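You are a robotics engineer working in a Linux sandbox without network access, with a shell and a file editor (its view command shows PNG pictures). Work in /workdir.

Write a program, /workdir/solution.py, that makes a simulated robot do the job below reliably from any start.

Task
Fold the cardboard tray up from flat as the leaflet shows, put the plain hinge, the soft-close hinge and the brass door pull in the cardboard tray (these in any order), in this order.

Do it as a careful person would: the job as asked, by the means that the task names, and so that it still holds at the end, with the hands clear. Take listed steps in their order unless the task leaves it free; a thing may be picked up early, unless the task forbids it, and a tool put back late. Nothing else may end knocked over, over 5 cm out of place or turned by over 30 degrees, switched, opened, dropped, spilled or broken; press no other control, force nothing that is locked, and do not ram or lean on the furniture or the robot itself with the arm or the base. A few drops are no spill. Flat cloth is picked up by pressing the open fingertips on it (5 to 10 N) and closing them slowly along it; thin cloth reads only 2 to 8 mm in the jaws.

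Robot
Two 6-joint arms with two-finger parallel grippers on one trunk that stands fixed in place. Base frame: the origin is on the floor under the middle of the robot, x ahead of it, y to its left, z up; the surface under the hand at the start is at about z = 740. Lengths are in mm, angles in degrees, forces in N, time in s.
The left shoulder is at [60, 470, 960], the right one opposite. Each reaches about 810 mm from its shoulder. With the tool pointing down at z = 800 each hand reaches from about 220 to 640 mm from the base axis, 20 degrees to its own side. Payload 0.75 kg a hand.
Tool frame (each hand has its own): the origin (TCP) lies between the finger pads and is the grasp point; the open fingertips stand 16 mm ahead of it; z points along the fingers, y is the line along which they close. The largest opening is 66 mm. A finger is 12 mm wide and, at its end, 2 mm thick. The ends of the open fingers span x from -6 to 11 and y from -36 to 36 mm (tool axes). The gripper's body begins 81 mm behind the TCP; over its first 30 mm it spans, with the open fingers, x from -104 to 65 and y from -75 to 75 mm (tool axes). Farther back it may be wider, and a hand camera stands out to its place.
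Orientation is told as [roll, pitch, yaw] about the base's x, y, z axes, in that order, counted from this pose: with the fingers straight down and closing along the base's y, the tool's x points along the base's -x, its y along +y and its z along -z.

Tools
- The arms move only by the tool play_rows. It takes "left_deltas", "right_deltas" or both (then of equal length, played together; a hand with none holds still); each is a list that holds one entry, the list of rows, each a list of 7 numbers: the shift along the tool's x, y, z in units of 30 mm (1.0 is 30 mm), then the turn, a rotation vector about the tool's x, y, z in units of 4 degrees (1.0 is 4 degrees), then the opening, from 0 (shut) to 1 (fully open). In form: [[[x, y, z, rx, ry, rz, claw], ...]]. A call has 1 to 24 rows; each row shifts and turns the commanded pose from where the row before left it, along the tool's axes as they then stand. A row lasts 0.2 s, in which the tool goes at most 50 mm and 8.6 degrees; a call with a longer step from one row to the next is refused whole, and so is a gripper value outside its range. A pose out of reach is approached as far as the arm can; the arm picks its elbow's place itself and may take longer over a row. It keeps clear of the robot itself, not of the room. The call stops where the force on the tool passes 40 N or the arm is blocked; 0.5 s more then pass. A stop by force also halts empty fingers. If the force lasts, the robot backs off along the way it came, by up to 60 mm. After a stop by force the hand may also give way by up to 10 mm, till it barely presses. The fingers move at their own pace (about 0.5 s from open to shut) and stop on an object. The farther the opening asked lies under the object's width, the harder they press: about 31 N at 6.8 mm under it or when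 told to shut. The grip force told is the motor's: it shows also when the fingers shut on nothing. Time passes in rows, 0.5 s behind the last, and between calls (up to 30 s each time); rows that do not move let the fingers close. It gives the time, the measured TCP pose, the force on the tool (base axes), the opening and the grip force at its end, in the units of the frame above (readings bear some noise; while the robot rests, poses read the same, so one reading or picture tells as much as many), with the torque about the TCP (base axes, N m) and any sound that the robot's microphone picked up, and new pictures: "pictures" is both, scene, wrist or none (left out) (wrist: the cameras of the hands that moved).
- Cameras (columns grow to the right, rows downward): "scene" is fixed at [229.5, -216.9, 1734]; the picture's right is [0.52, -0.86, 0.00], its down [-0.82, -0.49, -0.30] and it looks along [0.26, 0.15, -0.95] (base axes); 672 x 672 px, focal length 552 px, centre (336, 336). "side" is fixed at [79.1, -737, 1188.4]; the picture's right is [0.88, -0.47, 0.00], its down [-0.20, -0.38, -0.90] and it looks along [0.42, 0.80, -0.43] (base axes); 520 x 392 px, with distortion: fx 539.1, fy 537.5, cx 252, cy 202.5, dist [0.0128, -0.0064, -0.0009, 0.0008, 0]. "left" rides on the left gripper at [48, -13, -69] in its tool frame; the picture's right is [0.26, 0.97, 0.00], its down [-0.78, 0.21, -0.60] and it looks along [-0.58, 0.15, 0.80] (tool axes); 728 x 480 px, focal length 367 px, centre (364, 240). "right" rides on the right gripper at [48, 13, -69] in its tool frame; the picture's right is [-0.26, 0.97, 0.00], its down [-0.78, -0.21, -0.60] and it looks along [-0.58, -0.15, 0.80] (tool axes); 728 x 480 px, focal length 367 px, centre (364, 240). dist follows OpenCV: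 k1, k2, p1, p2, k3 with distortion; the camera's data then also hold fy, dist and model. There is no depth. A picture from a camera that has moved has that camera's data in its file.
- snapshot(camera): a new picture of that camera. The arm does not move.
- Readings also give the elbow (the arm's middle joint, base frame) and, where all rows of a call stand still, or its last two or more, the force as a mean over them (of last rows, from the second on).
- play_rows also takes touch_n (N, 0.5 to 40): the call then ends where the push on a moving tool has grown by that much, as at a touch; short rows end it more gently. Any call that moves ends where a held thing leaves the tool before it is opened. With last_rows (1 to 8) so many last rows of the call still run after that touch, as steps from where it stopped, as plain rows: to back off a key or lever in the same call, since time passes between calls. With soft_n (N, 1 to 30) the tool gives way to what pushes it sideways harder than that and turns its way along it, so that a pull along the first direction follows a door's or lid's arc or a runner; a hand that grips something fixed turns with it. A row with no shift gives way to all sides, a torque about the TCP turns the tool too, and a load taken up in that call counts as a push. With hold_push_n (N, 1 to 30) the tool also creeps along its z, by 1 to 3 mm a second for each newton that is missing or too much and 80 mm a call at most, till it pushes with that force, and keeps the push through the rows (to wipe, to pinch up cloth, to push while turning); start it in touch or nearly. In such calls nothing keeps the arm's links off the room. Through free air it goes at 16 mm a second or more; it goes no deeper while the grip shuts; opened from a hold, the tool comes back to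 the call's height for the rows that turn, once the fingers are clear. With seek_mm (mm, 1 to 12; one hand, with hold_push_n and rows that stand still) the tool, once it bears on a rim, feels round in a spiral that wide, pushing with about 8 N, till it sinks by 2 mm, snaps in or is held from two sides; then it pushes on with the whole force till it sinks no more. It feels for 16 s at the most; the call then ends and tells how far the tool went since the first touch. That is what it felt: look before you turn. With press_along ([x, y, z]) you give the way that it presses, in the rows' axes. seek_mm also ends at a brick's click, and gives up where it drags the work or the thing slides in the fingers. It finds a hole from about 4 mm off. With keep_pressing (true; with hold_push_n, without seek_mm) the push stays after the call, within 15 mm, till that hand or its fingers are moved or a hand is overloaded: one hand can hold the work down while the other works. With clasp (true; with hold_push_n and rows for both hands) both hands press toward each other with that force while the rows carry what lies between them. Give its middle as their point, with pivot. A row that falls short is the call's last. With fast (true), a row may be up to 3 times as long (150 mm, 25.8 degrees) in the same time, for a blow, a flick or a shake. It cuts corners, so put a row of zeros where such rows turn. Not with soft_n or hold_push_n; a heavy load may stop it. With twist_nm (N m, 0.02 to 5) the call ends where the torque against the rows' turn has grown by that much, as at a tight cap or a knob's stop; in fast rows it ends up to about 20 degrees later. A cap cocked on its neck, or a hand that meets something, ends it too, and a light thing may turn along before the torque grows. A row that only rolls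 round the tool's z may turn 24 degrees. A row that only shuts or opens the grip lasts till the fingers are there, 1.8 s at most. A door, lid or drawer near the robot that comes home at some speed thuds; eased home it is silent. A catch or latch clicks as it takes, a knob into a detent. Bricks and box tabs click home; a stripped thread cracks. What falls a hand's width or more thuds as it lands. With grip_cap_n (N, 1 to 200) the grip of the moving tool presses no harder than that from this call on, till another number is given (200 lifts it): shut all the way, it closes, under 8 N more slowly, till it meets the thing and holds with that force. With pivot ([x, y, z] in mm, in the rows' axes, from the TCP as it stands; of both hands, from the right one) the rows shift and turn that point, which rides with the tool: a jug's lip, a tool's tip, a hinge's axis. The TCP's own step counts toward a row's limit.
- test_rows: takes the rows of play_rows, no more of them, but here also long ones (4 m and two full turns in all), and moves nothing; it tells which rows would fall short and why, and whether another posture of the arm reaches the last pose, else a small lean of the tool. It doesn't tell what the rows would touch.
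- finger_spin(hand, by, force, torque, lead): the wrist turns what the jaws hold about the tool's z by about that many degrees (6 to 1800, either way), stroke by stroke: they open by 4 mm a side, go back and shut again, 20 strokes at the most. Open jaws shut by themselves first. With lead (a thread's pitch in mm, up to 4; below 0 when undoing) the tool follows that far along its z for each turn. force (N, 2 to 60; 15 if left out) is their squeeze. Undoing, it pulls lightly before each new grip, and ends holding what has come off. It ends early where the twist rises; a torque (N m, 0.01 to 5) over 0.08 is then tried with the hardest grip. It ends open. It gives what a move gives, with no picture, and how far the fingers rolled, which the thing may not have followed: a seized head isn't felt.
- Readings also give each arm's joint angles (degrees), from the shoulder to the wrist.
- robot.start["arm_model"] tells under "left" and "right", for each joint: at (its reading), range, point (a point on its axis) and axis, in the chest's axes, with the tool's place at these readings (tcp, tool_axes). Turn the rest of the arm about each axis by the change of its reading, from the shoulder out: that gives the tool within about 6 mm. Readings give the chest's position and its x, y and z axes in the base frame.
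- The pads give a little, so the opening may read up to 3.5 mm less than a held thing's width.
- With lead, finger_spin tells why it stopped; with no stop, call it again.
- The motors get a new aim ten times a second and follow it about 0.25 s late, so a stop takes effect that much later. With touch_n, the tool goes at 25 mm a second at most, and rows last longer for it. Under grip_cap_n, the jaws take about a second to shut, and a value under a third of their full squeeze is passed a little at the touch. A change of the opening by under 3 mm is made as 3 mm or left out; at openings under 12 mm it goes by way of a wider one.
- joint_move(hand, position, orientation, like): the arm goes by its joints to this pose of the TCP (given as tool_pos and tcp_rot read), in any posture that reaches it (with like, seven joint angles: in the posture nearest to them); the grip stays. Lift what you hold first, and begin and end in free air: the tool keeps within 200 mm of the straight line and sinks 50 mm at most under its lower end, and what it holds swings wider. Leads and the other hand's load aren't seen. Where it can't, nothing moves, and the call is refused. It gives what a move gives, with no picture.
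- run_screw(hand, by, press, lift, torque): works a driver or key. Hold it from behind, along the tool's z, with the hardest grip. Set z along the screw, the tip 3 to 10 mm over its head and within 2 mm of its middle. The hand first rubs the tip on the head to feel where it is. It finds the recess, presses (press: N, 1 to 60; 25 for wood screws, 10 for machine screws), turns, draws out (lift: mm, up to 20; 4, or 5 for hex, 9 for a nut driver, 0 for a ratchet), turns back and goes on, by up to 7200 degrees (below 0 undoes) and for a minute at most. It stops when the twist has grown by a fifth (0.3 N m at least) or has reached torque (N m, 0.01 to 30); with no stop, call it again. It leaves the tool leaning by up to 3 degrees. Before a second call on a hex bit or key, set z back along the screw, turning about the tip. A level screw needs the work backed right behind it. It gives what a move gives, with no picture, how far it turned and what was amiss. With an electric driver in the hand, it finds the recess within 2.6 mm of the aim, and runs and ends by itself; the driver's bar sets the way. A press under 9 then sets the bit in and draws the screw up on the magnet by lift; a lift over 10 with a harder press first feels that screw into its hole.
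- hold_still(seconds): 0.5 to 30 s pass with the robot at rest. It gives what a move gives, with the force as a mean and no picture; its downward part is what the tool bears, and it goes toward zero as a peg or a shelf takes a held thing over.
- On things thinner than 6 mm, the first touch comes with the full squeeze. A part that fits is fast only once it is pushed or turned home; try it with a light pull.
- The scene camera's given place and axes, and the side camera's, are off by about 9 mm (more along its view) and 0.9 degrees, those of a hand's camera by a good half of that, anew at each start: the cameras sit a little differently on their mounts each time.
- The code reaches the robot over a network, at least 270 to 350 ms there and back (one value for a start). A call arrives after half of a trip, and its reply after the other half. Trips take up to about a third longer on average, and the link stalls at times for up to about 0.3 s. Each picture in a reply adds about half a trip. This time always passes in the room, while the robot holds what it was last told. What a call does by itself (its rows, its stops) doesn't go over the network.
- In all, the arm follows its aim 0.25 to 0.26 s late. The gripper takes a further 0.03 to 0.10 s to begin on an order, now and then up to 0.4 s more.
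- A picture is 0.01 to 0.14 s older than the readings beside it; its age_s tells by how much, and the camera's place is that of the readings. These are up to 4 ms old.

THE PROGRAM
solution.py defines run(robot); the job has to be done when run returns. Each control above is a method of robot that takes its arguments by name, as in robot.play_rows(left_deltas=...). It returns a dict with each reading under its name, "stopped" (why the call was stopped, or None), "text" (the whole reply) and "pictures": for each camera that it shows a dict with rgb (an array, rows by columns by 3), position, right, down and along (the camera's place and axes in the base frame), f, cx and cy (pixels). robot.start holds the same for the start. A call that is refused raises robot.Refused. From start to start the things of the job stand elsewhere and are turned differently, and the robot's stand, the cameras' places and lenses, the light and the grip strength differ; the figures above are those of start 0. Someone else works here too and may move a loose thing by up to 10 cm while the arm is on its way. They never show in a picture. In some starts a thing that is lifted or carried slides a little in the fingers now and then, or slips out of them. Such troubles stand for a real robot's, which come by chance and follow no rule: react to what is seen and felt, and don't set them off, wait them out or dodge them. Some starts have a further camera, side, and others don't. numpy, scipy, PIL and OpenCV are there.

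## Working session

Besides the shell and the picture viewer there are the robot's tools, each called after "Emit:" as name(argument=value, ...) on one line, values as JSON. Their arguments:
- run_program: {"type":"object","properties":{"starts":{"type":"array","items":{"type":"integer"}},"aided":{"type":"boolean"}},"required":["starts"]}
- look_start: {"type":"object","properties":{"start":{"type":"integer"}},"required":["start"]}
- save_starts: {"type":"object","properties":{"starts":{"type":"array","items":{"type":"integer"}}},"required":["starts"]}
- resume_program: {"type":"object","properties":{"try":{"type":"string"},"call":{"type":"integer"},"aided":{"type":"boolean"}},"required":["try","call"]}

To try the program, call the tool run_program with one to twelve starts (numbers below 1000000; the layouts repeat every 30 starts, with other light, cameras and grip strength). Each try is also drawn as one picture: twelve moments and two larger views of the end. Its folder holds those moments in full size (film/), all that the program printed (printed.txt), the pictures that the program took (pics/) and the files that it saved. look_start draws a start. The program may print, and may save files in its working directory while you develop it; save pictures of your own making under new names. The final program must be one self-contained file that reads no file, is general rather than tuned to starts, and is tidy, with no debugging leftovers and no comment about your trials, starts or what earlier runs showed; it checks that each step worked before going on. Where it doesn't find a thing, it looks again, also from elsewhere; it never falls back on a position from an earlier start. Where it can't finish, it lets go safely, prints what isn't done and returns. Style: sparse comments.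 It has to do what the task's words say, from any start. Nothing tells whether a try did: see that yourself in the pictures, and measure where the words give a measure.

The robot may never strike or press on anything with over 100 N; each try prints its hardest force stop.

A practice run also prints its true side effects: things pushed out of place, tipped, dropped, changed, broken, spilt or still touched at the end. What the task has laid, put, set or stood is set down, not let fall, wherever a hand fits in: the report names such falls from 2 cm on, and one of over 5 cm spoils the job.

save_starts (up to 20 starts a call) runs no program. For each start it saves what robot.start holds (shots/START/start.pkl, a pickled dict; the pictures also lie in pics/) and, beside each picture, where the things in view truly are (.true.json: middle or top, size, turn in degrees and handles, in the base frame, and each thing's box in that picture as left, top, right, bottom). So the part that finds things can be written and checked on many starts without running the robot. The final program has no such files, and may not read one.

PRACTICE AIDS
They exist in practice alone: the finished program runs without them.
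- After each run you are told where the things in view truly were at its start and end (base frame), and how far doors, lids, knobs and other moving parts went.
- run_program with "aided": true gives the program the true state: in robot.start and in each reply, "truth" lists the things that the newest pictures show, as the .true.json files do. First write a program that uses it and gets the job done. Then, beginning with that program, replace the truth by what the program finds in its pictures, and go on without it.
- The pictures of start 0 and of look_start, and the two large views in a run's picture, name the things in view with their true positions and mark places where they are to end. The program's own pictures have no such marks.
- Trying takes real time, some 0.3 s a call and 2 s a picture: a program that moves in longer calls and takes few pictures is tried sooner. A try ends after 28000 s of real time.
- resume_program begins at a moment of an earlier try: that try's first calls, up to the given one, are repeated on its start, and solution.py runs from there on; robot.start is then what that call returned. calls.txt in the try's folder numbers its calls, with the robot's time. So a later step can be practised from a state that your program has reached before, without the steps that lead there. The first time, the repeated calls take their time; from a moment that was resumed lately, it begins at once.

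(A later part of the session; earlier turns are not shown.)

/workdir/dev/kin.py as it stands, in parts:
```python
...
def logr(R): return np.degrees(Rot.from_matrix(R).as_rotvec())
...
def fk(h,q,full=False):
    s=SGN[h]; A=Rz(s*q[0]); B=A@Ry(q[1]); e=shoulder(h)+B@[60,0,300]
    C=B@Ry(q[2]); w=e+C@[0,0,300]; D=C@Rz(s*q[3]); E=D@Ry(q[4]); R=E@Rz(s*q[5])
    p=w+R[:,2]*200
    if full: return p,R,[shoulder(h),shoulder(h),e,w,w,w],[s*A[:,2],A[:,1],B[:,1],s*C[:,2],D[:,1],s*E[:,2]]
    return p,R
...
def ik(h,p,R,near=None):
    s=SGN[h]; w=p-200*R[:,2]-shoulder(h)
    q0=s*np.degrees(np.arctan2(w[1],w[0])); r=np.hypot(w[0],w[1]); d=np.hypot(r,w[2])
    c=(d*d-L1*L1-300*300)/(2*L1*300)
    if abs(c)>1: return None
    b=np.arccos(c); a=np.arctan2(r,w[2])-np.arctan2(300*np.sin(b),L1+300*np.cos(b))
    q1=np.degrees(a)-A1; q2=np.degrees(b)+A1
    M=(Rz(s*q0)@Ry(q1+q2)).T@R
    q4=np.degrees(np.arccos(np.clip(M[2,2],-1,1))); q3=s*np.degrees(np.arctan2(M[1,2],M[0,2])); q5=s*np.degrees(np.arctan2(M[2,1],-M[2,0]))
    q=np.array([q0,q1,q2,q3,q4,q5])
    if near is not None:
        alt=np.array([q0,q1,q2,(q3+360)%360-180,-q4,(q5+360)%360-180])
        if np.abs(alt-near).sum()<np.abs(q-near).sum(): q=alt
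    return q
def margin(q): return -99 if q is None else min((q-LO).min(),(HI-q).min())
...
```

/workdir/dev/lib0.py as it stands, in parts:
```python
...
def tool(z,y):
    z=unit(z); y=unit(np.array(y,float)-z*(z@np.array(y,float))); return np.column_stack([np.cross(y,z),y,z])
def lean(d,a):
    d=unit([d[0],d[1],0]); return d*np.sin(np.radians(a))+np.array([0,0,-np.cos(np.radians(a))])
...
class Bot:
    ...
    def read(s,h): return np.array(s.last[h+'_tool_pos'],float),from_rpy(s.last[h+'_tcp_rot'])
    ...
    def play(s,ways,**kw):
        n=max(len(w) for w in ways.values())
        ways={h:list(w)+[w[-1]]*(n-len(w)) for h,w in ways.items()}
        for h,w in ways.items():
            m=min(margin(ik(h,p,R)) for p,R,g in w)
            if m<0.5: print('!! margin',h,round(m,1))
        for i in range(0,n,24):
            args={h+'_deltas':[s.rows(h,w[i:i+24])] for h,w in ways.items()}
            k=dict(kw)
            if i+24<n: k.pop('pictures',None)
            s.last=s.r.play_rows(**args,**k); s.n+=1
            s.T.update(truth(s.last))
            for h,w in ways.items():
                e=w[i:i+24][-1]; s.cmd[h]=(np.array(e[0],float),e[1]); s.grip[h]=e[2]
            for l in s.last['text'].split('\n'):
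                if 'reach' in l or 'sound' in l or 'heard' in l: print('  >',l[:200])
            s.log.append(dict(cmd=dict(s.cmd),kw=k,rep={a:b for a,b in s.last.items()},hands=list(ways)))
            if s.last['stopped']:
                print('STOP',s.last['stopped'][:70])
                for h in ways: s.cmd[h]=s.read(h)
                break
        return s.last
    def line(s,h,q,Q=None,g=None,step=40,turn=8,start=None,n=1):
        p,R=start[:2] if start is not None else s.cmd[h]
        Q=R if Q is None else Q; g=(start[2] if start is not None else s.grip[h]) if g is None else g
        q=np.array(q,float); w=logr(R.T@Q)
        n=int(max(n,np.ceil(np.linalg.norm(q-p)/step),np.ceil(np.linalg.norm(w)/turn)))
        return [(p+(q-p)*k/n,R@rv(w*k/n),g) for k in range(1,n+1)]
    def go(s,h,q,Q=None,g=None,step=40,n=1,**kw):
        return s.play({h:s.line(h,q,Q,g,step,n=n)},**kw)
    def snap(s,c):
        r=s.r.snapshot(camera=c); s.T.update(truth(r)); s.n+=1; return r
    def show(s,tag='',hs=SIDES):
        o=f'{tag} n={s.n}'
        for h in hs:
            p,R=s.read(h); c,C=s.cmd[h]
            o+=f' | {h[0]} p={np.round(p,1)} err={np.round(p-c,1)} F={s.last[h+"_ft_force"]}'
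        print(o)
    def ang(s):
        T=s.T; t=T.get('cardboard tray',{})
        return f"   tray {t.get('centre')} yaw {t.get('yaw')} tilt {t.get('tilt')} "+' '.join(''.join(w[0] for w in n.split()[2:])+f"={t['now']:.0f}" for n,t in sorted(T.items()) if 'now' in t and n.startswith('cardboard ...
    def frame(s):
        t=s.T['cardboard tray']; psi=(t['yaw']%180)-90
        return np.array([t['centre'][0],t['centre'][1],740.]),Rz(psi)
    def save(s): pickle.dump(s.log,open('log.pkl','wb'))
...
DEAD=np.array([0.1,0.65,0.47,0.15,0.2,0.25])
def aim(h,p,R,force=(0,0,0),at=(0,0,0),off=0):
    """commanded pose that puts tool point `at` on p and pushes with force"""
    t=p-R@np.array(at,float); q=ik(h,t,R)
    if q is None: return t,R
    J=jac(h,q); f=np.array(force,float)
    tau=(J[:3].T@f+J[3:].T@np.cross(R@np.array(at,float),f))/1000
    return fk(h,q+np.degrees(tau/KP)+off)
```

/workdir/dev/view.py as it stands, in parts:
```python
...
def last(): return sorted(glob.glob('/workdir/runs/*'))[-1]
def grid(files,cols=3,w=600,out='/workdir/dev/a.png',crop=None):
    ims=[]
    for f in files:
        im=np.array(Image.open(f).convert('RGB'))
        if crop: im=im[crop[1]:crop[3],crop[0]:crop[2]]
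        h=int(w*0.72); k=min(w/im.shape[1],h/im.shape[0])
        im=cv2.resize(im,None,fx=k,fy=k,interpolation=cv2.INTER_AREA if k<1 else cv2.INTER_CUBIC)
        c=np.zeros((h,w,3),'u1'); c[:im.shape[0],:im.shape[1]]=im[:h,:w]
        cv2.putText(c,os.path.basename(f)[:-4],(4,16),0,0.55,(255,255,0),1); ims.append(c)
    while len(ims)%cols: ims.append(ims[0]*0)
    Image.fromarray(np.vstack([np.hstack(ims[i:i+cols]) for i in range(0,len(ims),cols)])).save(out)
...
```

Emit:
run_program(starts=[18], aided=true)

```text
start 18: the program ran to its end; ended at 28 s after 20 calls; force stops 0; side effects: fittings is still touched; fittings right inner is still touched; picture: runs/007_start18/film.png
truly, at the start (base frame, mm): cardboard tray middle [444.0, -6.0, 741.0], turned -80.0 degrees; plain hinge middle [343.0, -306.0, 750.0], turned -1.0 degrees; cardboard tray inside top [448.0, -5.0, 742.0], turned -80.0 degrees; soft-close hinge middle [554.0, -272.0, 754.0], turned -169.0 degrees; brass door pull middle [368.0, 429.0, 754.0], turned -5.0 degrees; cardboard tray right front ear middle [374.0, -156.0, 741.0], turned to 0.0 degrees (shut 90.0, open 0.0); cardboard tray right outer wall middle [467.0, -136.0, 741.0], turned to 0.0 degrees (shut 90.0, open 0.0); cardboard tray right wall top middle [472.0, -164.0, 741.0], turned to 0.0 degrees (shut 90.0, open 0.0); cardboard tray left front ear middle [326.0, 110.0, 741.0], turned to 0.0 degrees (shut 90.0, open 0.0); cardboard tray right inner wall middle [477.0, -191.0, 741.0], turned to 0.0 degrees (shut 90.0, open 0.0); cardboard tray left outer wall middle [421.0, 124.0, 741.0], turned to 0.0 degrees (shut 90.0, open 0.0); cardboard tray left wall top middle [416.0, 152.0, 741.0],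 turned to 0.0 degrees (shut 90.0, open 0.0); cardboard tray front wall middle [349.0, -23.0, 741.0], turned to 0.0 degrees (shut 90.0, open 0.0); cardboard tray left inner wall middle [411.0, 179.0, 741.0], turned to 0.0 degrees (shut 90.0, open 0.0); cardboard tray right back ear middle [562.0, -122.0, 741.0], turned to 0.0 degrees (shut 90.0, open 0.0); cardboard tray left back ear middle [515.0, 144.0, 741.0], turned to 0.0 degrees (shut 90.0, open 0.0)
truly, at the end (base frame, mm): cardboard tray middle [444.0, -4.0, 741.0], turned -80.0 degrees; plain hinge middle [343.0, -306.0, 750.0], turned -1.0 degrees; cardboard tray inside top [448.0, -4.0, 742.0], turned -80.0 degrees; soft-close hinge middle [554.0, -272.0, 754.0], turned -169.0 degrees; brass door pull middle [368.0, 429.0, 754.0], turned -5.0 degrees; cardboard tray right inner wall middle [477.0, -188.0, 750.0], turned to 9.3 degrees (shut 90.0, open 0.0); cardboard tray right wall top middle [473.0, -162.0, 741.0], turned to 9.0 degrees (shut 90.0, open 0.0); cardboard tray right outer wall middle [468.0, -134.0, 741.0], turned to -0.0 degrees (shut 90.0, open 0.0); cardboard tray left outer wall middle [421.0, 126.0, 741.0], turned to 0.2 degrees (shut 90.0, open 0.0); cardboard tray front wall middle [349.0, -22.0, 741.0], turned to 0.0 degrees (shut 90.0, open 0.0); cardboard tray left wall top middle [416.0, 153.0, 741.0], turned to -0.0 degrees (shut 90.0, open 0.0); cardboard tray back wall middle [540.0, 13.0, 741.0], turned to 0.0 degrees (shut 90.0, open 0.0); cardboard tray right back ear middle [562.0, -120.0, 741.0], turned to 0.0 degrees (shut 90.0, open 0.0); cardboard tray left front ear middle [326.0, 112.0, 741.0], turned to 0.0 degrees (shut 90.0, open 0.0); cardboard tray right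 front ear middle [374.0, -154.0, 741.0], turned to 0.0 degrees (shut 90.0, open 0.0); cardboard tray left back ear middle [514.0, 146.0, 741.0], turned to 0.0 degrees (shut 90.0, open 0.0)
truly, parts that move: cardboard tray right front ear turns from 90 (shut) to 0 (open) degrees: 0 at the start, 0 to 0 on the way, 0 at the end; cardboard tray right outer wall turns from 90 (shut) to 0 (open) degrees: 0 at the start, 0 to 0.4 on the way, -0 at the end; cardboard tray right wall top turns from 90 (shut) to 0 (open) degrees: 0 at the start, 0 to 9 on the way, 9 at the end; cardboard tray left front ear turns from 90 (shut) to 0 (open) degrees: 0 at the start, 0 to 0 on the way, 0 at the end; cardboard tray right inner wall turns from 90 (shut) to 0 (open) degrees: 0 at the start, 0 to 9.3 on the way, 9.3 at the end; cardboard tray left outer wall turns from 90 (shut) to 0 (open) degrees: 0 at the start, 0 to 0.2 on the way, 0.2 at the end; cardboard tray left wall top turns from 90 (shut) to 0 (open) degrees: 0 at the start, 0 to 0 on the way, -0 at the end; cardboard tray front wall turns from 90 (shut) to 0 (open) degrees: 0 at the start, 0 to 0 on the way, 0 at the end
hold n=2 | l p=[431.1  46.8 761.6] err=[-0.9 -0.8  4.6] F=[-3.8, 3.6, 3.1]
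hold n=3 | l p=[430.3  48.3 756.9] err=[ 4.5 -6.6 13.4] F=[-2.3, 1.9, 10.5]
hold n=4 | l p=[430.4  48.5 756.8] err=[ 11.  -14.   26.4] F=[-1.0, 2.2, 16.6]
down tip [  -1.9 -222.6    0.8] [-8.9, -3.3, 3.1]    tray [444.0, -6.0, 741.0] yaw -80.0 tilt 0 
down tip [  -1.5 -222.8    0.5] [-7.0, -1.9, 5.6]    tray [444.0, -6.0, 741.0] yaw -80.0 tilt 0 
slide tip [  -1.8 -218.3    0.6] [-6.8, -5.2, 4.3]    tray [444.0, -6.0, 741.0] yaw -80.0 tilt 0 
slide tip [   0.  -212.7    1.1] [-6.1, -7.2, 4.4]    tray [444.0, -6.0, 741.0] yaw -80.0 tilt 0 
slide tip [   0.2 -212.6    1.1] [-7.4, -9.5, 6.1]    tray [444.0, -6.0, 741.0] yaw -80.0 tilt 0 
slide tip [   0.1 -212.8    1.2] [-3.0, -11.2, 3.7]    tray [444.0, -6.0, 741.0] yaw -80.0 tilt 0 
slide tip [   1.5 -211.8    1.6] [-0.5, -13.1, 3.3]    tray [444.0, -5.0, 741.0] yaw -80.0 tilt 0 
lift tip [   1.5 -211.7    1.7] [-1.8, -7.1, 1.7]    tray [444.0, -4.0, 741.0] yaw -80.0 tilt 0 
lift tip [   1.5 -211.7    1.7] [0.5, -5.4, -1.1]    tray [444.0, -4.0, 741.0] yaw -80.0 tilt 0 
lift tip [   1.4 -211.7    2. ] [2.7, -5.0, -4.2]    tray [444.0, -4.0, 741.0] yaw -80.0 tilt 0 
lift tip [   1.1 -211.4    2.8] [5.9, -3.3, -5.7]    tray [444.0, -4.0, 741.0] yaw -80.0 tilt 0 riw=1 rwt=1
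lift tip [   0.8 -211.5    4.3] [3.2, -4.9, -5.9]    tray [444.0, -4.0, 741.0] yaw -80.0 tilt 0 riw=1 rwt=1
lift tip [   0.7 -211.1    8.3] [2.5, -5.7, -4.5]    tray [444.0, -4.0, 741.0] yaw -80.0 tilt 0 riw=3 rwt=3
lift tip [   0.8 -210.4   11.5] [1.8, -6.3, -5.4]    tray [444.0, -4.0, 741.0] yaw -80.0 tilt 0 riw=5 rwt=5
lift tip [   0.7 -208.9   17.4] [3.2, -6.0, -4.8]    tray [444.0, -4.0, 741.0] yaw -80.0 tilt 0 riw=9 rwt=9
```

```bash
cd /workdir; cat > solution.py <<'EOF'
import sys,os; sys.path.insert(0,'/workdir/dev')
from lib0 import *
np.set_printoptions(precision=1,suppress=True)
def run(robot):
    b=Bot(robot); c,F=b.frame(); X,Y=F[:,0],F[:,1]; Z=np.array([0,0,1.])
    W=lambda x,y,z: c+F@[x,y,z]
    RL=tool(lean([0.3,-0.9],35),Y)
    RR=tool(lean(X+0.3*Y,35),X)
    print(ik('right',W(-130,-60,30),RR))
    tip=np.array([2,-33,16.])
    def rep(tag):
        b.snap('scene'); p,R=b.read('right'); print(tag,'tip',np.round(F.T@(p+R@tip-c),1),b.last['right_ft_force'],b.ang())
    b.play({'left':b.line('left',W(30,70,2+40)-RL@[0,0,16],RL,0),'right':b.line('right',W(-135,-60,50)-RR@tip,RR,1)})
    for f in (0,16):
        b.go('left',*aim('left',W(30,70,2),RL,(0,0,-f),(0,0,16)),step=10); b.show('hold',['left'])
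    b.go('right',*aim('right',W(-135,-60,0),RR,(0,0,-3),tip),step=10); rep('down')
    b.go('right',*aim('right',W(-124,-60,0),RR,X*4-Z*3,tip),n=4); rep('slide')
    def arc(a,r=53,f=3):
        d=-X*np.cos(np.radians(a))+Z*np.sin(np.radians(a))
        return aim('right',W(-71,-60,1)+d*r,RR,-d*f,tip)
    for a in (10,20,30,45,60):
        b.go('right',*arc(a),n=3); rep(f'arc {a}')
    b.go('right',*aim('right',W(-140,-60,60),RR,(0,0,0),tip),n=3); rep('free')
    robot.hold_still(seconds=5); rep('wait')
    for a in (70,90,110,130):
        b.go('right',*aim('right',W(-135,-60,12),RR,(0,0,0),tip),n=3)
        b.go('right',*aim('right',W(-95,-60,12),RR,(0,0,0),tip),n=4)
        b.play({'right':[(*arc(k,38,0),1) for k in range(30,a+1,10)]}); rep(f'push {a}')
        b.play({'right':[(*arc(k,38,0),1) for k in range(a,19,-10)]}); rep('free')
    robot.hold_still(seconds=20); rep('wait')
    b.save()
EOF
```

```text
(no output)
```

Emit:
run_program(starts=[18], aided=true)

```text
start 18: the program ran to its end; ended at 87 s after 47 calls; force stops 0; side effects: fittings is still touched; picture: runs/008_start18/film.png
truly, at the start (base frame, mm): cardboard tray middle [444.0, -6.0, 741.0], turned -80.0 degrees; plain hinge middle [343.0, -306.0, 750.0], turned -1.0 degrees; cardboard tray inside top [448.0, -5.0, 742.0], turned -80.0 degrees; soft-close hinge middle [554.0, -272.0, 754.0], turned -169.0 degrees; brass door pull middle [368.0, 429.0, 754.0], turned -5.0 degrees; cardboard tray right front ear middle [374.0, -156.0, 741.0], turned to 0.0 degrees (shut 90.0, open 0.0); cardboard tray right outer wall middle [467.0, -136.0, 741.0], turned to 0.0 degrees (shut 90.0, open 0.0); cardboard tray right wall top middle [472.0, -164.0, 741.0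], turned to 0.0 degrees (shut 90.0, open 0.0); cardboard tray left front ear middle [326.0, 110.0, 741.0], turned to 0.0 degrees (shut 90.0, open 0.0); cardboard tray right inner wall middle [477.0, -191.0, 741.0], turned to 0.0 degrees (shut 90.0, open 0.0); cardboard tray left outer wall middle [421.0, 124.0, 741.0], turned to 0.0 degrees (shut 90.0, open 0.0); cardboard tray left wall top middle [416.0, 152.0, 741.0], turned to 0.0 degrees (shut 90.0, open 0.0); cardboard tray front wall middle [349.0, -23.0, 741.0], turned to 0.0 degrees (shut 90.0, open 0.0); cardboard tray left inner wall middle [411.0, 179.0, 741.0], turned to 0.0 degrees (shut 90.0, open 0.0); cardboard tray right back ear middle [562.0, -122.0, 741.0], turned to 0.0 degrees (shut 90.0, open 0.0); cardboard tray left back ear middle [515.0, 144.0, 741.0], turned to 0.0 degrees (shut 90.0, open 0.0)
truly, at the end (base frame, mm): cardboard tray middle [444.0, -6.0, 741.0], turned -80.0 degrees; plain hinge middle [343.0, -306.0, 750.0], turned -1.0 degrees; cardboard tray inside top [448.0, -5.0, 742.0], turned -80.0 degrees; soft-close hinge middle [554.0, -272.0, 754.0], turned -169.0 degrees; brass door pull middle [368.0, 429.0, 754.0], turned -5.0 degrees; cardboard tray left outer wall middle [421.0, 124.0, 741.0], turned to 0.0 degrees (shut 90.0, open 0.0); cardboard tray left wall top middle [416.0, 152.0, 741.0], turned to -0.0 degrees (shut 90.0, open 0.0); cardboard tray left back ear middle [515.0, 144.0, 741.0], turned to 0.0 degrees (shut 90.0, open 0.0); cardboard tray back wall middle [540.0, 11.0, 741.0], turned to 0.0 degrees (shut 90.0, open 0.0); cardboard tray left inner wall middle [411.0, 180.0, 741.0], turned to -0.0 degrees (shut 90.0, open 0.0); cardboard tray right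 front ear middle [374.0, -155.0, 741.0], turned to -0.0 degrees (shut 90.0, open 0.0); cardboard tray front wall middle [349.0, -23.0, 741.0], turned to 0.0 degrees (shut 90.0, open 0.0); cardboard tray left front ear middle [327.0, 111.0, 741.0], turned to 0.0 degrees (shut 90.0, open 0.0); cardboard tray right outer wall middle [467.0, -136.0, 741.0], turned to 0.0 degrees (shut 90.0, open 0.0); cardboard tray right wall top middle [472.0, -164.0, 741.0], turned to -0.0 degrees (shut 90.0, open 0.0); cardboard tray right inner wall middle [477.0, -191.0, 741.0], turned to -0.0 degrees (shut 90.0, open 0.0)
truly, parts that move: cardboard tray right front ear turns from 90 (shut) to 0 (open) degrees: 0 at the start, 0 to 0 on the way, -0 at the end; cardboard tray right outer wall turns from 90 (shut) to 0 (open) degrees: 0 at the start, 0 to 0 on the way, 0 at the end; cardboard tray right wall top turns from 90 (shut) to 0 (open) degrees: 0 at the start, 0 to 0 on the way, -0 at the end; cardboard tray left front ear turns from 90 (shut) to 0 (open) degrees: 0 at the start, 0 to 0 on the way, 0 at the end; cardboard tray right inner wall turns from 90 (shut) to 0 (open) degrees: 0 at the start, 0 to 0 on the way, -0 at the end; cardboard tray left outer wall turns from 90 (shut) to 0 (open) degrees: 0 at the start, 0 to 0 on the way, 0 at the end; cardboard tray left wall top turns from 90 (shut) to 0 (open) degrees: 0 at the start, 0 to 0 on the way, -0 at the end; cardboard tray front wall turns from 90 (shut) to 0 (open) degrees: 0 at the start, 0 to 0 on the way, 0 at the end
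[  63.6   31.1  116.   -80.2   20.5 -138.7]
!! margin right -0.2
  > right hand out of reach, approached as far as the arm can: row 12 (row 12: joint 6 at its end (1 is at the shoulder); short by 14.0 mm and 7.0 degrees)
hold n=2 | l p=[455.6  75.5 757.4] err=[-2.9 -1.4  2.3] F=[-6.2, 4.7, 4.3]
hold n=3 | l p=[456.   75.3 756.9] err=[ 11.6 -15.4  29.6] F=[0.7, -1.4, 19.0]
  > right hand out of reach, approached as far as the arm can: row 2 (row 2: joint 6 at its end (1 is at the shoulder); short by 11.0 mm and 0.0 degrees)
down tip [-131.8  -69.3   61.5] [-1.7, -0.6, 2.1]    tray [444.0, -6.0, 741.0] yaw -80.0 tilt 0 
slide tip [-109.2  -76.7   60.5] [-5.3, -6.8, 1.2]    tray [444.0, -6.0, 741.0] yaw -80.0 tilt 0 
arc 10 tip [-111.   -77.9   61.5] [1.2, 0.9, -4.8]    tray [444.0, -6.0, 741.0] yaw -80.0 tilt 0 
arc 20 tip [-110.   -75.6   69.4] [0.5, -1.0, -6.2]    tray [444.0, -6.0, 741.0] yaw -80.0 tilt 0 
arc 30 tip [-106.7  -72.9   76.2] [-0.2, -0.7, -5.7]    tray [444.0, -6.0, 741.0] yaw -80.0 tilt 0 
arc 45 tip [-101.2  -71.5   84.9] [-0.2, 0.5, -6.1]    tray [444.0, -6.0, 741.0] yaw -80.0 tilt 0 
arc 60 tip [-91.8 -67.6  95.2] [-1.3, -3.4, -4.1]    tray [444.0, -6.0, 741.0] yaw -80.0 tilt 0 
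free tip [-131.5  -65.3  115.5] [5.9, 7.6, -4.2]    tray [444.0, -6.0, 741.0] yaw -80.0 tilt 0 
wait tip [-131.5  -65.3  115.5] [5.9, 7.6, -4.2]    tray [444.0, -6.0, 741.0] yaw -80.0 tilt 0 
push 70 tip [-81.4 -60.1  91.8] [-4.0, -5.1, -0.8]    tray [444.0, -6.0, 741.0] yaw -80.0 tilt 0 
free tip [-100.1  -63.4   72.5] [3.9, 4.1, -0.8]    tray [444.0, -6.0, 741.0] yaw -80.0 tilt 0 
!! margin right -1.8
push 90 tip [-68.4 -59.1  99.5] [-5.2, -7.3, 0.3]    tray [444.0, -6.0, 741.0] yaw -80.0 tilt 0 
!! margin right -1.8
free tip [-99.  -64.7  71.6] [4.4, 5.9, -1.7]    tray [444.0, -6.0, 741.0] yaw -80.0 tilt 0 
!! margin right -4.6
push 110 tip [-54.6 -56.4  94.6] [-6.3, -7.7, 1.1]    tray [444.0, -6.0, 741.0] yaw -80.0 tilt 0 
!! margin right -4.6
free tip [-98.8 -64.6  71.2] [2.7, 6.3, -0.8]    tray [444.0, -6.0, 741.0] yaw -80.0 tilt 0 
!! margin right -4.6
push 130 tip [-44.3 -55.5  88.1] [-5.8, -6.9, 0.7]    tray [444.0, -6.0, 741.0] yaw -80.0 tilt 0 
!! margin right -4.6
free tip [-99.3 -63.7  71.2] [3.7, 6.3, -1.7]    tray [444.0, -6.0, 741.0] yaw -80.0 tilt 0 
wait tip [-99.3 -63.7  71.2] [3.7, 6.3, -1.7]    tray [444.0, -6.0, 741.0] yaw -80.0 tilt 0
```

```bash
cd /workdir; cat $(ls -d runs/* | tail -1)/printed.txt | head -12
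```

```text
[  63.6   31.1  116.   -80.2   20.5 -138.7]
!! margin right -0.2
  > right hand out of reach, approached as far as the arm can: row 12 (row 12: joint 6 at its end (1 is at the shoulder); short by 14.0 mm and 7.0 degrees)
hold n=2 | l p=[455.6  75.5 757.4] err=[-2.9 -1.4  2.3] F=[-6.2, 4.7, 4.3]
hold n=3 | l p=[456.   75.3 756.9] err=[ 11.6 -15.4  29.6] F=[0.7, -1.4, 19.0]
  > right hand out of reach, approached as far as the arm can: row 2 (row 2: joint 6 at its end (1 is at the shoulder); short by 11.0 mm and 0.0 degrees)
down tip [-131.8  -69.3   61.5] [-1.7, -0.6, 2.1]    tray [444.0, -6.0, 741.0] yaw -80.0 tilt 0 
slide tip [-109.2  -76.7   60.5] [-5.3, -6.8, 1.2]    tray [444.0, -6.0, 741.0] yaw -80.0 tilt 0 
arc 10 tip [-111.   -77.9   61.5] [1.2, 0.9, -4.8]    tray [444.0, -6.0, 741.0] yaw -80.0 tilt 0 
arc 20 tip [-110.   -75.6   69.4] [0.5, -1.0, -6.2]    tray [444.0, -6.0, 741.0] yaw -80.0 tilt 0 
arc 30 tip [-106.7  -72.9   76.2] [-0.2, -0.7, -5.7]    tray [444.0, -6.0, 741.0] yaw -80.0 tilt 0 
arc 45 tip [-101.2  -71.5   84.9] [-0.2, 0.5, -6.1]    tray [444.0, -6.0, 741.0] yaw -80.0 tilt 0 
```

```bash
cd /workdir; python3 - <<'EOF'
s=open('dev/kin.py').read()
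s=s.replace("""        alt=np.array([q0,q1,q2,(q3+360)%360-180,-q4,(q5+360)%360-180])
        if np.abs(alt-near).sum()<np.abs(q-near).sum(): q=alt
""","""        alt=q+[0,0,0,180,-2*q4,180]
        q,alt=(near+(a-near+180)%360-180 for a in (q,alt))
        if np.abs(alt-near).sum()<np.abs(q-near).sum(): q=alt
""")
open('dev/kin.py','w').write(s)
s=open('dev/lib0.py').read()
s=s.replace("""            m=min(margin(ik(h,p,R)) for p,R,g in w)
            if m<0.5: print('!! margin',h,round(m,1))
""","""            q=s.q(h)
            for p,R,g in w:
                q=ik(h,p,R,q)
                if margin(q)<0.2: print('!! margin',h,q); raise SystemExit
""")
s=s.replace("def aim(","""def jpath(b,h,p,R,g):
    q0=ik(h,*b.cmd[h],b.q(h)); q1=ik(h,p,R)
    for n in range(1,200):
        w=[fk(h,q0+(q1-q0)*k/n) for k in range(n+1)]
        if all(np.linalg.norm(a[0]-c[0])<45 and np.linalg.norm(logr(a[1].T@c[1]))<8 for a,c in zip(w,w[1:])): return [(*a,g) for a in w[1:]]
def aim(""")
open('dev/lib0.py','w').write(s)
s=open('solution.py').read()
s=s.replace("RR=tool(lean(X+0.3*Y,35),X)","RR=tool(lean(X+0.2*Y,33),-X)").replace("[2,-33,16.]","[2,33,16.]").replace("    print(ik('right',W(-130,-60,30),RR))\n","")
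s=s.replace("W(30,70,2","W(10,70,2").replace("-60,","-70,")
open('solution.py','w').write(s)
EOF
```

```text
(no output)
```

Emit:
run_program(starts=[18], aided=true)

```text
start 18: the program ran to its end; ended at 88 s after 47 calls; force stops 0; side effects: fittings is still touched; picture: runs/009_start18/film.png
truly, at the start (base frame, mm): cardboard tray middle [444.0, -6.0, 741.0], turned -80.0 degrees; plain hinge middle [343.0, -306.0, 750.0], turned -1.0 degrees; cardboard tray inside top [448.0, -5.0, 742.0], turned -80.0 degrees; soft-close hinge middle [554.0, -272.0, 754.0], turned -169.0 degrees; brass door pull middle [368.0, 429.0, 754.0], turned -5.0 degrees; cardboard tray right front ear middle [374.0, -156.0, 741.0], turned to 0.0 degrees (shut 90.0, open 0.0); cardboard tray right outer wall middle [467.0, -136.0, 741.0], turned to 0.0 degrees (shut 90.0, open 0.0); cardboard tray right wall top middle [472.0, -164.0, 741.0], turned to 0.0 degrees (shut 90.0, open 0.0); cardboard tray left front ear middle [326.0, 110.0, 741.0], turned to 0.0 degrees (shut 90.0, open 0.0); cardboard tray right inner wall middle [477.0, -191.0, 741.0], turned to 0.0 degrees (shut 90.0, open 0.0); cardboard tray left outer wall middle [421.0, 124.0, 741.0], turned to 0.0 degrees (shut 90.0, open 0.0); cardboard tray left wall top middle [416.0, 152.0, 741.0], turned to 0.0 degrees (shut 90.0, open 0.0); cardboard tray front wall middle [349.0, -23.0, 741.0], turned to 0.0 degrees (shut 90.0, open 0.0); cardboard tray left inner wall middle [411.0, 179.0, 741.0], turned to 0.0 degrees (shut 90.0, open 0.0); cardboard tray right back ear middle [562.0, -122.0, 741.0], turned to 0.0 degrees (shut 90.0, open 0.0); cardboard tray left back ear middle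 [515.0, 144.0, 741.0], turned to 0.0 degrees (shut 90.0, open 0.0)
truly, at the end (base frame, mm): cardboard tray middle [445.0, -5.0, 741.0], turned -79.0 degrees; plain hinge middle [343.0, -306.0, 750.0], turned -1.0 degrees; cardboard tray inside top [448.0, -4.0, 742.0], turned -79.0 degrees; soft-close hinge middle [554.0, -272.0, 754.0], turned -169.0 degrees; brass door pull middle [368.0, 429.0, 754.0], turned -5.0 degrees; cardboard tray left outer wall middle [420.0, 125.0, 741.0], turned to 0.1 degrees (shut 90.0, open 0.0); cardboard tray right front ear middle [376.0, -155.0, 741.0], turned to -0.0 degrees (shut 90.0, open 0.0); cardboard tray front wall middle [349.0, -23.0, 741.0], turned to 0.2 degrees (shut 90.0, open 0.0); cardboard tray left wall top middle [415.0, 153.0, 741.0], turned to -0.0 degrees (shut 90.0, open 0.0); cardboard tray left back ear middle [513.0, 146.0, 741.0], turned to 0.0 degrees (shut 90.0, open 0.0); cardboard tray left inner wall middle [410.0, 180.0, 741.0], turned to -0.0 degrees (shut 90.0, open 0.0); cardboard tray left front ear middle [326.0, 110.0, 741.0], turned to 0.0 degrees (shut 90.0, open 0.0); cardboard tray right outer wall middle [469.0, -134.0, 741.0], turned to 0.2 degrees (shut 90.0, open 0.0); cardboard tray back wall middle [540.0, 13.0, 741.0], turned to 0.3 degrees (shut 90.0, open 0.0); cardboard tray right wall top middle [474.0, -162.0, 741.0], turned to -0.0 degrees (shut 90.0, open 0.0); cardboard tray right inner wall middle [479.0, -190.0, 741.0], turned to 0.0 degrees (shut 90.0, open 0.0)
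truly, parts that move: cardboard tray right front ear turns from 90 (shut) to 0 (open) degrees: 0 at the start, 0 to 0 on the way, -0 at the end; cardboard tray right outer wall turns from 90 (shut) to 0 (open) degrees: 0 at the start, 0 to 0.2 on the way, 0.2 at the end; cardboard tray right wall top turns from 90 (shut) to 0 (open) degrees: 0 at the start, 0 to 0 on the way, -0 at the end; cardboard tray left front ear turns from 90 (shut) to 0 (open) degrees: 0 at the start, 0 to 0 on the way, 0 at the end; cardboard tray right inner wall turns from 90 (shut) to 0 (open) degrees: 0 at the start, 0 to 0 on the way, 0 at the end; cardboard tray left outer wall turns from 90 (shut) to 0 (open) degrees: 0 at the start, 0 to 0.1 on the way, 0.1 at the end; cardboard tray left wall top turns from 90 (shut) to 0 (open) degrees: 0 at the start, 0 to 0 on the way, -0 at the end; cardboard tray front wall turns from 90 (shut) to 0 (open) degrees: 0 at the start, 0 to 0.3 on the way, 0.2 at the end
hold n=2 | l p=[438.1  70.7 760.7] err=[-0.7 -2.7  5.6] F=[-1.7, 1.4, 3.4]
hold n=3 | l p=[437.1  72.2 756.6] err=[ 11.7 -14.6  27.9] F=[3.7, -3.2, 16.5]
down tip [-133.3  -72.4    1.8] [-2.0, -2.1, 4.6]    tray [444.0, -6.0, 741.0] yaw -80.0 tilt 0 
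slide tip [-119.6  -76.7    1.8] [-6.8, -5.7, 6.5]    tray [445.0, -5.0, 741.0] yaw -79.0 tilt 0 
arc 10 tip [-118.6  -79.5    3.4] [1.0, 1.0, -5.6]    tray [445.0, -5.0, 741.0] yaw -79.0 tilt 0 
arc 20 tip [-115.9  -81.1   10.9] [0.3, -0.2, -6.5]    tray [445.0, -5.0, 741.0] yaw -79.0 tilt 0 
arc 30 tip [-112.6  -80.8   17.6] [-0.1, -0.8, -5.8]    tray [445.0, -5.0, 741.0] yaw -79.0 tilt 0 
arc 45 tip [-107.1  -80.    26.9] [-0.4, 0.1, -5.9]    tray [445.0, -5.0, 741.0] yaw -79.0 tilt 0 
arc 60 tip [-98.5 -78.5  33.9] [0.3, -1.6, -6.1]    tray [445.0, -5.0, 741.0] yaw -79.0 tilt 0 
free tip [-138.1  -70.7   55.4] [3.4, 7.0, -5.1]    tray [445.0, -5.0, 741.0] yaw -79.0 tilt 0 
wait tip [-138.1  -70.7   55.4] [3.4, 7.0, -5.1]    tray [445.0, -5.0, 741.0] yaw -79.0 tilt 0 
push 70 tip [-87.8 -72.5  28. ] [-1.3, -0.9, -5.1]    tray [445.0, -5.0, 741.0] yaw -79.0 tilt 0 
free tip [-102.4  -68.4   19.9] [1.6, 2.1, 1.3]    tray [445.0, -5.0, 741.0] yaw -79.0 tilt 0 
push 90 tip [-73.6 -71.9  37.9] [-3.2, -4.1, -0.4]    tray [445.0, -5.0, 741.0] yaw -79.0 tilt 0 
free tip [-101.   -69.9   20.4] [1.2, 2.8, 2.1]    tray [445.0, -5.0, 741.0] yaw -79.0 tilt 0 
push 110 tip [-59.1 -70.1  38. ] [-5.5, -7.3, 2.8]    tray [445.0, -5.0, 741.0] yaw -79.0 tilt 0 
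free tip [-100.2  -69.1   21.2] [-0.2, 2.5, 3.2]    tray [445.0, -5.0, 741.0] yaw -79.0 tilt 0 
push 130 tip [-48.6 -71.5  33.3] [-5.2, -6.4, 2.2]    tray [445.0, -5.0, 741.0] yaw -79.0 tilt 0 
free tip [-101.9  -68.2   20.5] [1.0, 3.0, 1.6]    tray [445.0, -5.0, 741.0] yaw -79.0 tilt 0 
wait tip [-101.9  -68.2   20.5] [1.0, 3.0, 1.6]    tray [445.0, -5.0, 741.0] yaw -79.0 tilt 0
```

```bash
cd /workdir; python3 - <<'EOF'
s=open('solution.py').read()
s=s.replace("RR=tool(lean(X+0.2*Y,33),-X)","RR=tool(lean(X,15),-X)").replace("for f in (0,16)","for f in (0,14,26)").replace("X*4-Z*3","X*8-Z*3").replace("r=53,f=3","r=53,f=7")
s=s.replace("b.snap('scene'); p,R","b.snap('right'); p,R").replace("for a in (10,20,30,45,60):\n        b.go('right',*arc(a),n=3)","for a in (10,20,30,45,60):\n        b.go('right',*arc(a,f=7 if a<25 else 4),n=3)")
open('solution.py','w').write(s)
EOF
```

```text
(no output)
```

Emit:
run_program(starts=[18], aided=true)

```text
start 18: the program ran to its end; ended at 89 s after 48 calls; force stops 0; side effects: fittings is still touched; picture: runs/010_start18/film.png
truly, at the start (base frame, mm): cardboard tray middle [444.0, -6.0, 741.0], turned -80.0 degrees; plain hinge middle [343.0, -306.0, 750.0], turned -1.0 degrees; cardboard tray inside top [448.0, -5.0, 742.0], turned -80.0 degrees; soft-close hinge middle [554.0, -272.0, 754.0], turned -169.0 degrees; brass door pull middle [368.0, 429.0, 754.0], turned -5.0 degrees; cardboard tray right front ear middle [374.0, -156.0, 741.0], turned to 0.0 degrees (shut 90.0, open 0.0); cardboard tray right outer wall middle [467.0, -136.0, 741.0], turned to 0.0 degrees (shut 90.0, open 0.0); cardboard tray right wall top middle [472.0, -164.0, 741.0], turned to 0.0 degrees (shut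 90.0, open 0.0); cardboard tray left front ear middle [326.0, 110.0, 741.0], turned to 0.0 degrees (shut 90.0, open 0.0); cardboard tray right inner wall middle [477.0, -191.0, 741.0], turned to 0.0 degrees (shut 90.0, open 0.0); cardboard tray left outer wall middle [421.0, 124.0, 741.0], turned to 0.0 degrees (shut 90.0, open 0.0); cardboard tray left wall top middle [416.0, 152.0, 741.0], turned to 0.0 degrees (shut 90.0, open 0.0); cardboard tray front wall middle [349.0, -23.0, 741.0], turned to 0.0 degrees (shut 90.0, open 0.0); cardboard tray left inner wall middle [411.0, 179.0, 741.0], turned to 0.0 degrees (shut 90.0, open 0.0); cardboard tray right back ear middle [562.0, -122.0, 741.0], turned to 0.0 degrees (shut 90.0, open 0.0); cardboard tray left back ear middle [515.0, 144.0, 741.0], turned to 0.0 degrees (shut 90.0, open 0.0)
truly, at the end (base frame, mm): cardboard tray middle [444.0, -5.0, 741.0], turned -80.0 degrees; plain hinge middle [343.0, -306.0, 750.0], turned -1.0 degrees; cardboard tray inside top [448.0, -4.0, 742.0], turned -80.0 degrees; soft-close hinge middle [554.0, -272.0, 754.0], turned -169.0 degrees; brass door pull middle [368.0, 429.0, 754.0], turned -5.0 degrees; cardboard tray left outer wall middle [421.0, 125.0, 741.0], turned to 0.0 degrees (shut 90.0, open 0.0); cardboard tray right front ear middle [374.0, -155.0, 741.0], turned to -0.0 degrees (shut 90.0, open 0.0); cardboard tray front wall middle [348.0, -22.0, 741.0], turned to 0.0 degrees (shut 90.0, open 0.0); cardboard tray left wall top middle [416.0, 153.0, 741.0], turned to -0.0 degrees (shut 90.0, open 0.0); cardboard tray right outer wall middle [467.0, -135.0, 741.0], turned to 0.0 degrees (shut 90.0, open 0.0); cardboard tray left back ear middle [514.0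, 145.0, 741.0], turned to 0.0 degrees (shut 90.0, open 0.0); cardboard tray left inner wall middle [411.0, 180.0, 741.0], turned to -0.0 degrees (shut 90.0, open 0.0); cardboard tray left front ear middle [326.0, 111.0, 741.0], turned to 0.0 degrees (shut 90.0, open 0.0); cardboard tray back wall middle [539.0, 12.0, 741.0], turned to 0.0 degrees (shut 90.0, open 0.0); cardboard tray right wall top middle [472.0, -163.0, 741.0], turned to -0.0 degrees (shut 90.0, open 0.0); cardboard tray right inner wall middle [477.0, -190.0, 741.0], turned to -0.0 degrees (shut 90.0, open 0.0)
truly, parts that move: cardboard tray right front ear turns from 90 (shut) to 0 (open) degrees: 0 at the start, 0 to 0 on the way, -0 at the end; cardboard tray right outer wall turns from 90 (shut) to 0 (open) degrees: 0 at the start, 0 to 0.1 on the way, 0 at the end; cardboard tray right wall top turns from 90 (shut) to 0 (open) degrees: 0 at the start, 0 to 0 on the way, -0 at the end; cardboard tray left front ear turns from 90 (shut) to 0 (open) degrees: 0 at the start, 0 to 0 on the way, 0 at the end; cardboard tray right inner wall turns from 90 (shut) to 0 (open) degrees: 0 at the start, 0 to 0 on the way, -0 at the end; cardboard tray left outer wall turns from 90 (shut) to 0 (open) degrees: 0 at the start, 0 to 0 on the way, 0 at the end; cardboard tray left wall top turns from 90 (shut) to 0 (open) degrees: 0 at the start, 0 to 0 on the way, -0 at the end; cardboard tray front wall turns from 90 (shut) to 0 (open) degrees: 0 at the start, 0 to 0 on the way, 0 at the end
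hold n=2 | l p=[438.2  70.8 760.7] err=[-0.6 -2.6  5.6] F=[-1.6, 1.3, 3.3]
hold n=3 | l p=[437.4  71.9 756.6] err=[ 10.3 -13.2  24.6] F=[-0.9, -0.1, 17.8]
hold n=4 | l p=[437.3  71.9 756.6] err=[ 20.8 -23.9  43.6] F=[-0.8, -1.2, 28.2]
down tip [-133.3  -70.8    2. ] [1.5, 1.8, 3.5]    tray [444.0, -6.0, 741.0] yaw -80.0 tilt 0 
slide tip [-95.  -94.1   4.6] [-5.9, -6.8, 3.2]    tray [444.0, -6.0, 741.0] yaw -80.0 tilt 0 
arc 10 tip [-98.  -95.4   5.1] [-0.5, -1.8, -5.2]    tray [444.0, -6.0, 741.0] yaw -80.0 tilt 0 
arc 20 tip [-98.1 -94.8  10. ] [-0.4, -0.3, -6.7]    tray [444.0, -6.0, 741.0] yaw -80.0 tilt 0 
arc 30 tip [-106.4  -86.8   16.7] [0.9, 0.3, -5.5]    tray [444.0, -6.0, 741.0] yaw -80.0 tilt 0 
arc 45 tip [-103.   -84.4   24.9] [-0.5, -1.4, -6.0]    tray [444.0, -6.0, 741.0] yaw -80.0 tilt 0 
arc 60 tip [-96.  -82.   34.6] [-1.6, -2.2, -4.4]    tray [444.0, -6.0, 741.0] yaw -80.0 tilt 0 
free tip [-137.9  -72.6   54.4] [5.5, 9.0, -3.6]    tray [444.0, -6.0, 741.0] yaw -80.0 tilt 0 
wait tip [-137.9  -72.6   54.4] [5.5, 9.0, -3.6]    tray [444.0, -5.0, 741.0] yaw -80.0 tilt 0 
push 70 tip [-89.1 -72.4  28.8] [-1.6, -2.8, -3.1]    tray [444.0, -5.0, 741.0] yaw -80.0 tilt 0 
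free tip [-104.   -70.    13.3] [4.1, 4.8, -0.2]    tray [444.0, -5.0, 741.0] yaw -80.0 tilt 0 
push 90 tip [-72.  -71.9  41.9] [-5.9, -9.1, 1.1]    tray [444.0, -5.0, 741.0] yaw -80.0 tilt 0 
free tip [-104.5  -70.7   12.8] [3.3, 6.6, -1.1]    tray [444.0, -5.0, 741.0] yaw -80.0 tilt 0 
push 110 tip [-59.  -71.7  37.3] [-7.1, -8.0, 1.6]    tray [444.0, -5.0, 741.0] yaw -80.0 tilt 0 
free tip [-105.8  -73.1    9.3] [4.9, 7.2, -2.4]    tray [444.0, -5.0, 741.0] yaw -80.0 tilt 0 
push 130 tip [-47.2 -71.1  32.5] [-7.6, -9.0, 1.4]    tray [444.0, -5.0, 741.0] yaw -80.0 tilt 0 
free tip [-104.7  -71.1   11.3] [4.5, 6.7, -0.9]    tray [444.0, -5.0, 741.0] yaw -80.0 tilt 0 
wait tip [-104.7  -71.1   11.3] [4.5, 6.7, -0.9]    tray [444.0, -5.0, 741.0] yaw -80.0 tilt 0
```

```bash
cd /workdir; python3 - <<'EOF'
s=open('solution.py').read()
s=s.replace("W(-135,-70,0),RR,(0,0,-3),tip),step=10); rep('down')","W(-130,-70,0),RR,(0,0,-9),tip),step=10); rep('down')\n    b.go('right',*aim('right',W(-124,-70,0),RR,X*5-Z*7,tip),n=4); rep('slide')").replace("X*8-Z*3","X*9-Z*6")
s=s.replace("for a in (10,20,30,45,60):","for a in (0,10,20,30,45,60):").replace("b.show('hold',['left'])","")
open('solution.py','w').write(s)
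EOF
```

```text
(no output)
```

Emit:
run_program(starts=[18], aided=true)

```text
start 18: the program ran to its end; ended at 93 s after 52 calls; force stops 1, the hardest at 40 N; side effects: fittings is still touched; picture: runs/011_start18/film.png
truly, at the start (base frame, mm): cardboard tray middle [444.0, -6.0, 741.0], turned -80.0 degrees; plain hinge middle [343.0, -306.0, 750.0], turned -1.0 degrees; cardboard tray inside top [448.0, -5.0, 742.0], turned -80.0 degrees; soft-close hinge middle [554.0, -272.0, 754.0], turned -169.0 degrees; brass door pull middle [368.0, 429.0, 754.0], turned -5.0 degrees; cardboard tray right front ear middle [374.0, -156.0, 741.0], turned to 0.0 degrees (shut 90.0, open 0.0); cardboard tray right outer wall middle [467.0, -136.0, 741.0], turned to 0.0 degrees (shut 90.0, open 0.0); cardboard tray right wall top middle [472.0, -164.0, 741.0], turned to 0.0 degrees (shut 90.0, open 0.0); cardboard tray left front ear middle [326.0, 110.0, 741.0], turned to 0.0 degrees (shut 90.0, open 0.0); cardboard tray right inner wall middle [477.0, -191.0, 741.0], turned to 0.0 degrees (shut 90.0, open 0.0); cardboard tray left outer wall middle [421.0, 124.0, 741.0], turned to 0.0 degrees (shut 90.0, open 0.0); cardboard tray left wall top middle [416.0, 152.0, 741.0], turned to 0.0 degrees (shut 90.0, open 0.0); cardboard tray front wall middle [349.0, -23.0, 741.0], turned to 0.0 degrees (shut 90.0, open 0.0); cardboard tray left inner wall middle [411.0, 179.0, 741.0], turned to 0.0 degrees (shut 90.0, open 0.0); cardboard tray right back ear middle [562.0, -122.0, 741.0], turned to 0.0 degrees (shut 90.0, open 0.0); cardboard tray left back ear middle [515.0, 144.0, 741.0], turned to 0.0 degrees (shut 90.0, open 0.0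)
truly, at the end (base frame, mm): cardboard tray middle [450.0, -2.0, 741.0], turned -76.0 degrees; plain hinge middle [343.0, -306.0, 750.0], turned -1.0 degrees; cardboard tray inside top [454.0, -1.0, 742.0], turned -76.0 degrees; soft-close hinge middle [554.0, -272.0, 754.0], turned -169.0 degrees; brass door pull middle [368.0, 429.0, 754.0], turned -5.0 degrees; cardboard tray left outer wall middle [419.0, 127.0, 741.0], turned to 0.3 degrees (shut 90.0, open 0.0); cardboard tray front wall middle [356.0, -25.0, 741.0], turned to 0.1 degrees (shut 90.0, open 0.0); cardboard tray right front ear middle [390.0, -155.0, 741.0], turned to 0.2 degrees (shut 90.0, open 0.0); cardboard tray left wall top middle [412.0, 154.0, 741.0], turned to 0.0 degrees (shut 90.0, open 0.0); cardboard tray left back ear middle [511.0, 152.0, 741.0], turned to 0.3 degrees (shut 90.0, open 0.0); cardboard tray left front ear middle [325.0, 107.0, 741.0], turned to 0.2 degrees (shut 90.0, open 0.0); cardboard tray left inner wall middle [406.0, 181.0, 741.0], turned to 0.0 degrees (shut 90.0, open 0.0); cardboard tray back wall middle [545.0, 22.0, 741.0], turned to 0.4 degrees (shut 90.0, open 0.0); cardboard tray right outer wall middle [482.0, -130.0, 741.0], turned to 0.1 degrees (shut 90.0, open 0.0); cardboard tray right wall top middle [488.0, -157.0, 741.0], turned to -0.2 degrees (shut 90.0, open 0.0); cardboard tray right inner wall middle [495.0, -184.0, 741.0], turned to -0.1 degrees (shut 90.0, open 0.0)
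truly, parts that move: cardboard tray right front ear turns from 90 (shut) to 0 (open) degrees: 0 at the start, 0 to 0.3 on the way, 0.2 at the end; cardboard tray right outer wall turns from 90 (shut) to 0 (open) degrees: 0 at the start, 0 to 0.2 on the way, 0.1 at the end; cardboard tray right wall top turns from 90 (shut) to 0 (open) degrees: 0 at the start, -0.2 to 0 on the way, -0.2 at the end; cardboard tray left front ear turns from 90 (shut) to 0 (open) degrees: 0 at the start, 0 to 0.2 on the way, 0.2 at the end; cardboard tray right inner wall turns from 90 (shut) to 0 (open) degrees: 0 at the start, -0.1 to 0 on the way, -0.1 at the end; cardboard tray left outer wall turns from 90 (shut) to 0 (open) degrees: 0 at the start, 0 to 0.4 on the way, 0.3 at the end; cardboard tray left wall top turns from 90 (shut) to 0 (open) degrees: 0 at the start, 0 to 0 on the way, 0 at the end; cardboard tray front wall turns from 90 (shut) to 0 (open) degrees: 0 at the start, 0 to 0.1 on the way, 0.1 at the end
down tip [-133.8  -72.4   -0.1] [-2.8, -2.9, 14.5]    tray [444.0, -6.0, 741.0] yaw -80.0 tilt 0 
slide tip [-127.1  -73.1    0.2] [-16.0, -10.9, 16.6]    tray [444.0, -5.0, 741.0] yaw -80.0 tilt 0 
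STOP stopped in row 3 (left hand): the force on the tool passed its limit a
slide tip [-114.6  -81.4    0.1] [3.3, 0.3, 0.4]    tray [448.0, -2.0, 741.0] yaw -77.0 tilt 0 
arc 0 tip [-102.6  -86.2    3.1] [-3.0, -4.7, 0.2]    tray [450.0, -2.0, 741.0] yaw -76.0 tilt 0 
arc 10 tip [-102.6  -86.3    4.6] [3.9, 4.7, -6.2]    tray [450.0, -2.0, 741.0] yaw -76.0 tilt 0 
arc 20 tip [-105.9  -88.1    9.9] [0.5, -1.4, -5.1]    tray [450.0, -2.0, 741.0] yaw -76.0 tilt 0 
arc 30 tip [-113.   -82.4   17.2] [-0.9, -0.2, -5.9]    tray [450.0, -2.0, 741.0] yaw -76.0 tilt 0 
arc 45 tip [-109.2  -79.    25.8] [-0.4, -0.2, -6.8]    tray [450.0, -2.0, 741.0] yaw -76.0 tilt 0 
arc 60 tip [-100.9  -75.7   37.2] [-2.5, -4.0, -3.8]    tray [450.0, -2.0, 741.0] yaw -76.0 tilt 0 
free tip [-145.2  -66.2   54.2] [5.8, 9.2, -3.4]    tray [450.0, -2.0, 741.0] yaw -76.0 tilt 0 
wait tip [-145.2  -66.2   54.2] [5.8, 9.2, -3.4]    tray [450.0, -2.0, 741.0] yaw -76.0 tilt 0 
push 70 tip [-94.6 -68.   28.6] [-1.9, -2.9, -2.6]    tray [450.0, -2.0, 741.0] yaw -76.0 tilt 0 
free tip [-111.5  -66.5   12.3] [4.4, 6.9, -1.8]    tray [450.0, -2.0, 741.0] yaw -76.0 tilt 0 
push 90 tip [-76.8 -65.7  41.1] [-7.2, -7.5, 1.3]    tray [450.0, -2.0, 741.0] yaw -76.0 tilt 0 
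free tip [-110.7  -66.1   11.1] [4.3, 6.2, -1.7]    tray [450.0, -2.0, 741.0] yaw -76.0 tilt 0 
push 110 tip [-64.8 -65.7  37.1] [-7.5, -9.0, 1.2]    tray [450.0, -2.0, 741.0] yaw -76.0 tilt 0 
free tip [-112.   -65.7    9.6] [4.6, 7.6, -3.2]    tray [450.0, -2.0, 741.0] yaw -76.0 tilt 0 
push 130 tip [-53.1 -64.7  32.4] [-7.6, -8.9, 0.9]    tray [450.0, -2.0, 741.0] yaw -76.0 tilt 0 
free tip [-110.5  -66.5   11.7] [5.2, 7.2, -2.4]    tray [450.0, -2.0, 741.0] yaw -76.0 tilt 0 
wait tip [-110.5  -66.5   11.7] [5.2, 7.2, -2.4]    tray [450.0, -2.0, 741.0] yaw -76.0 tilt 0
```

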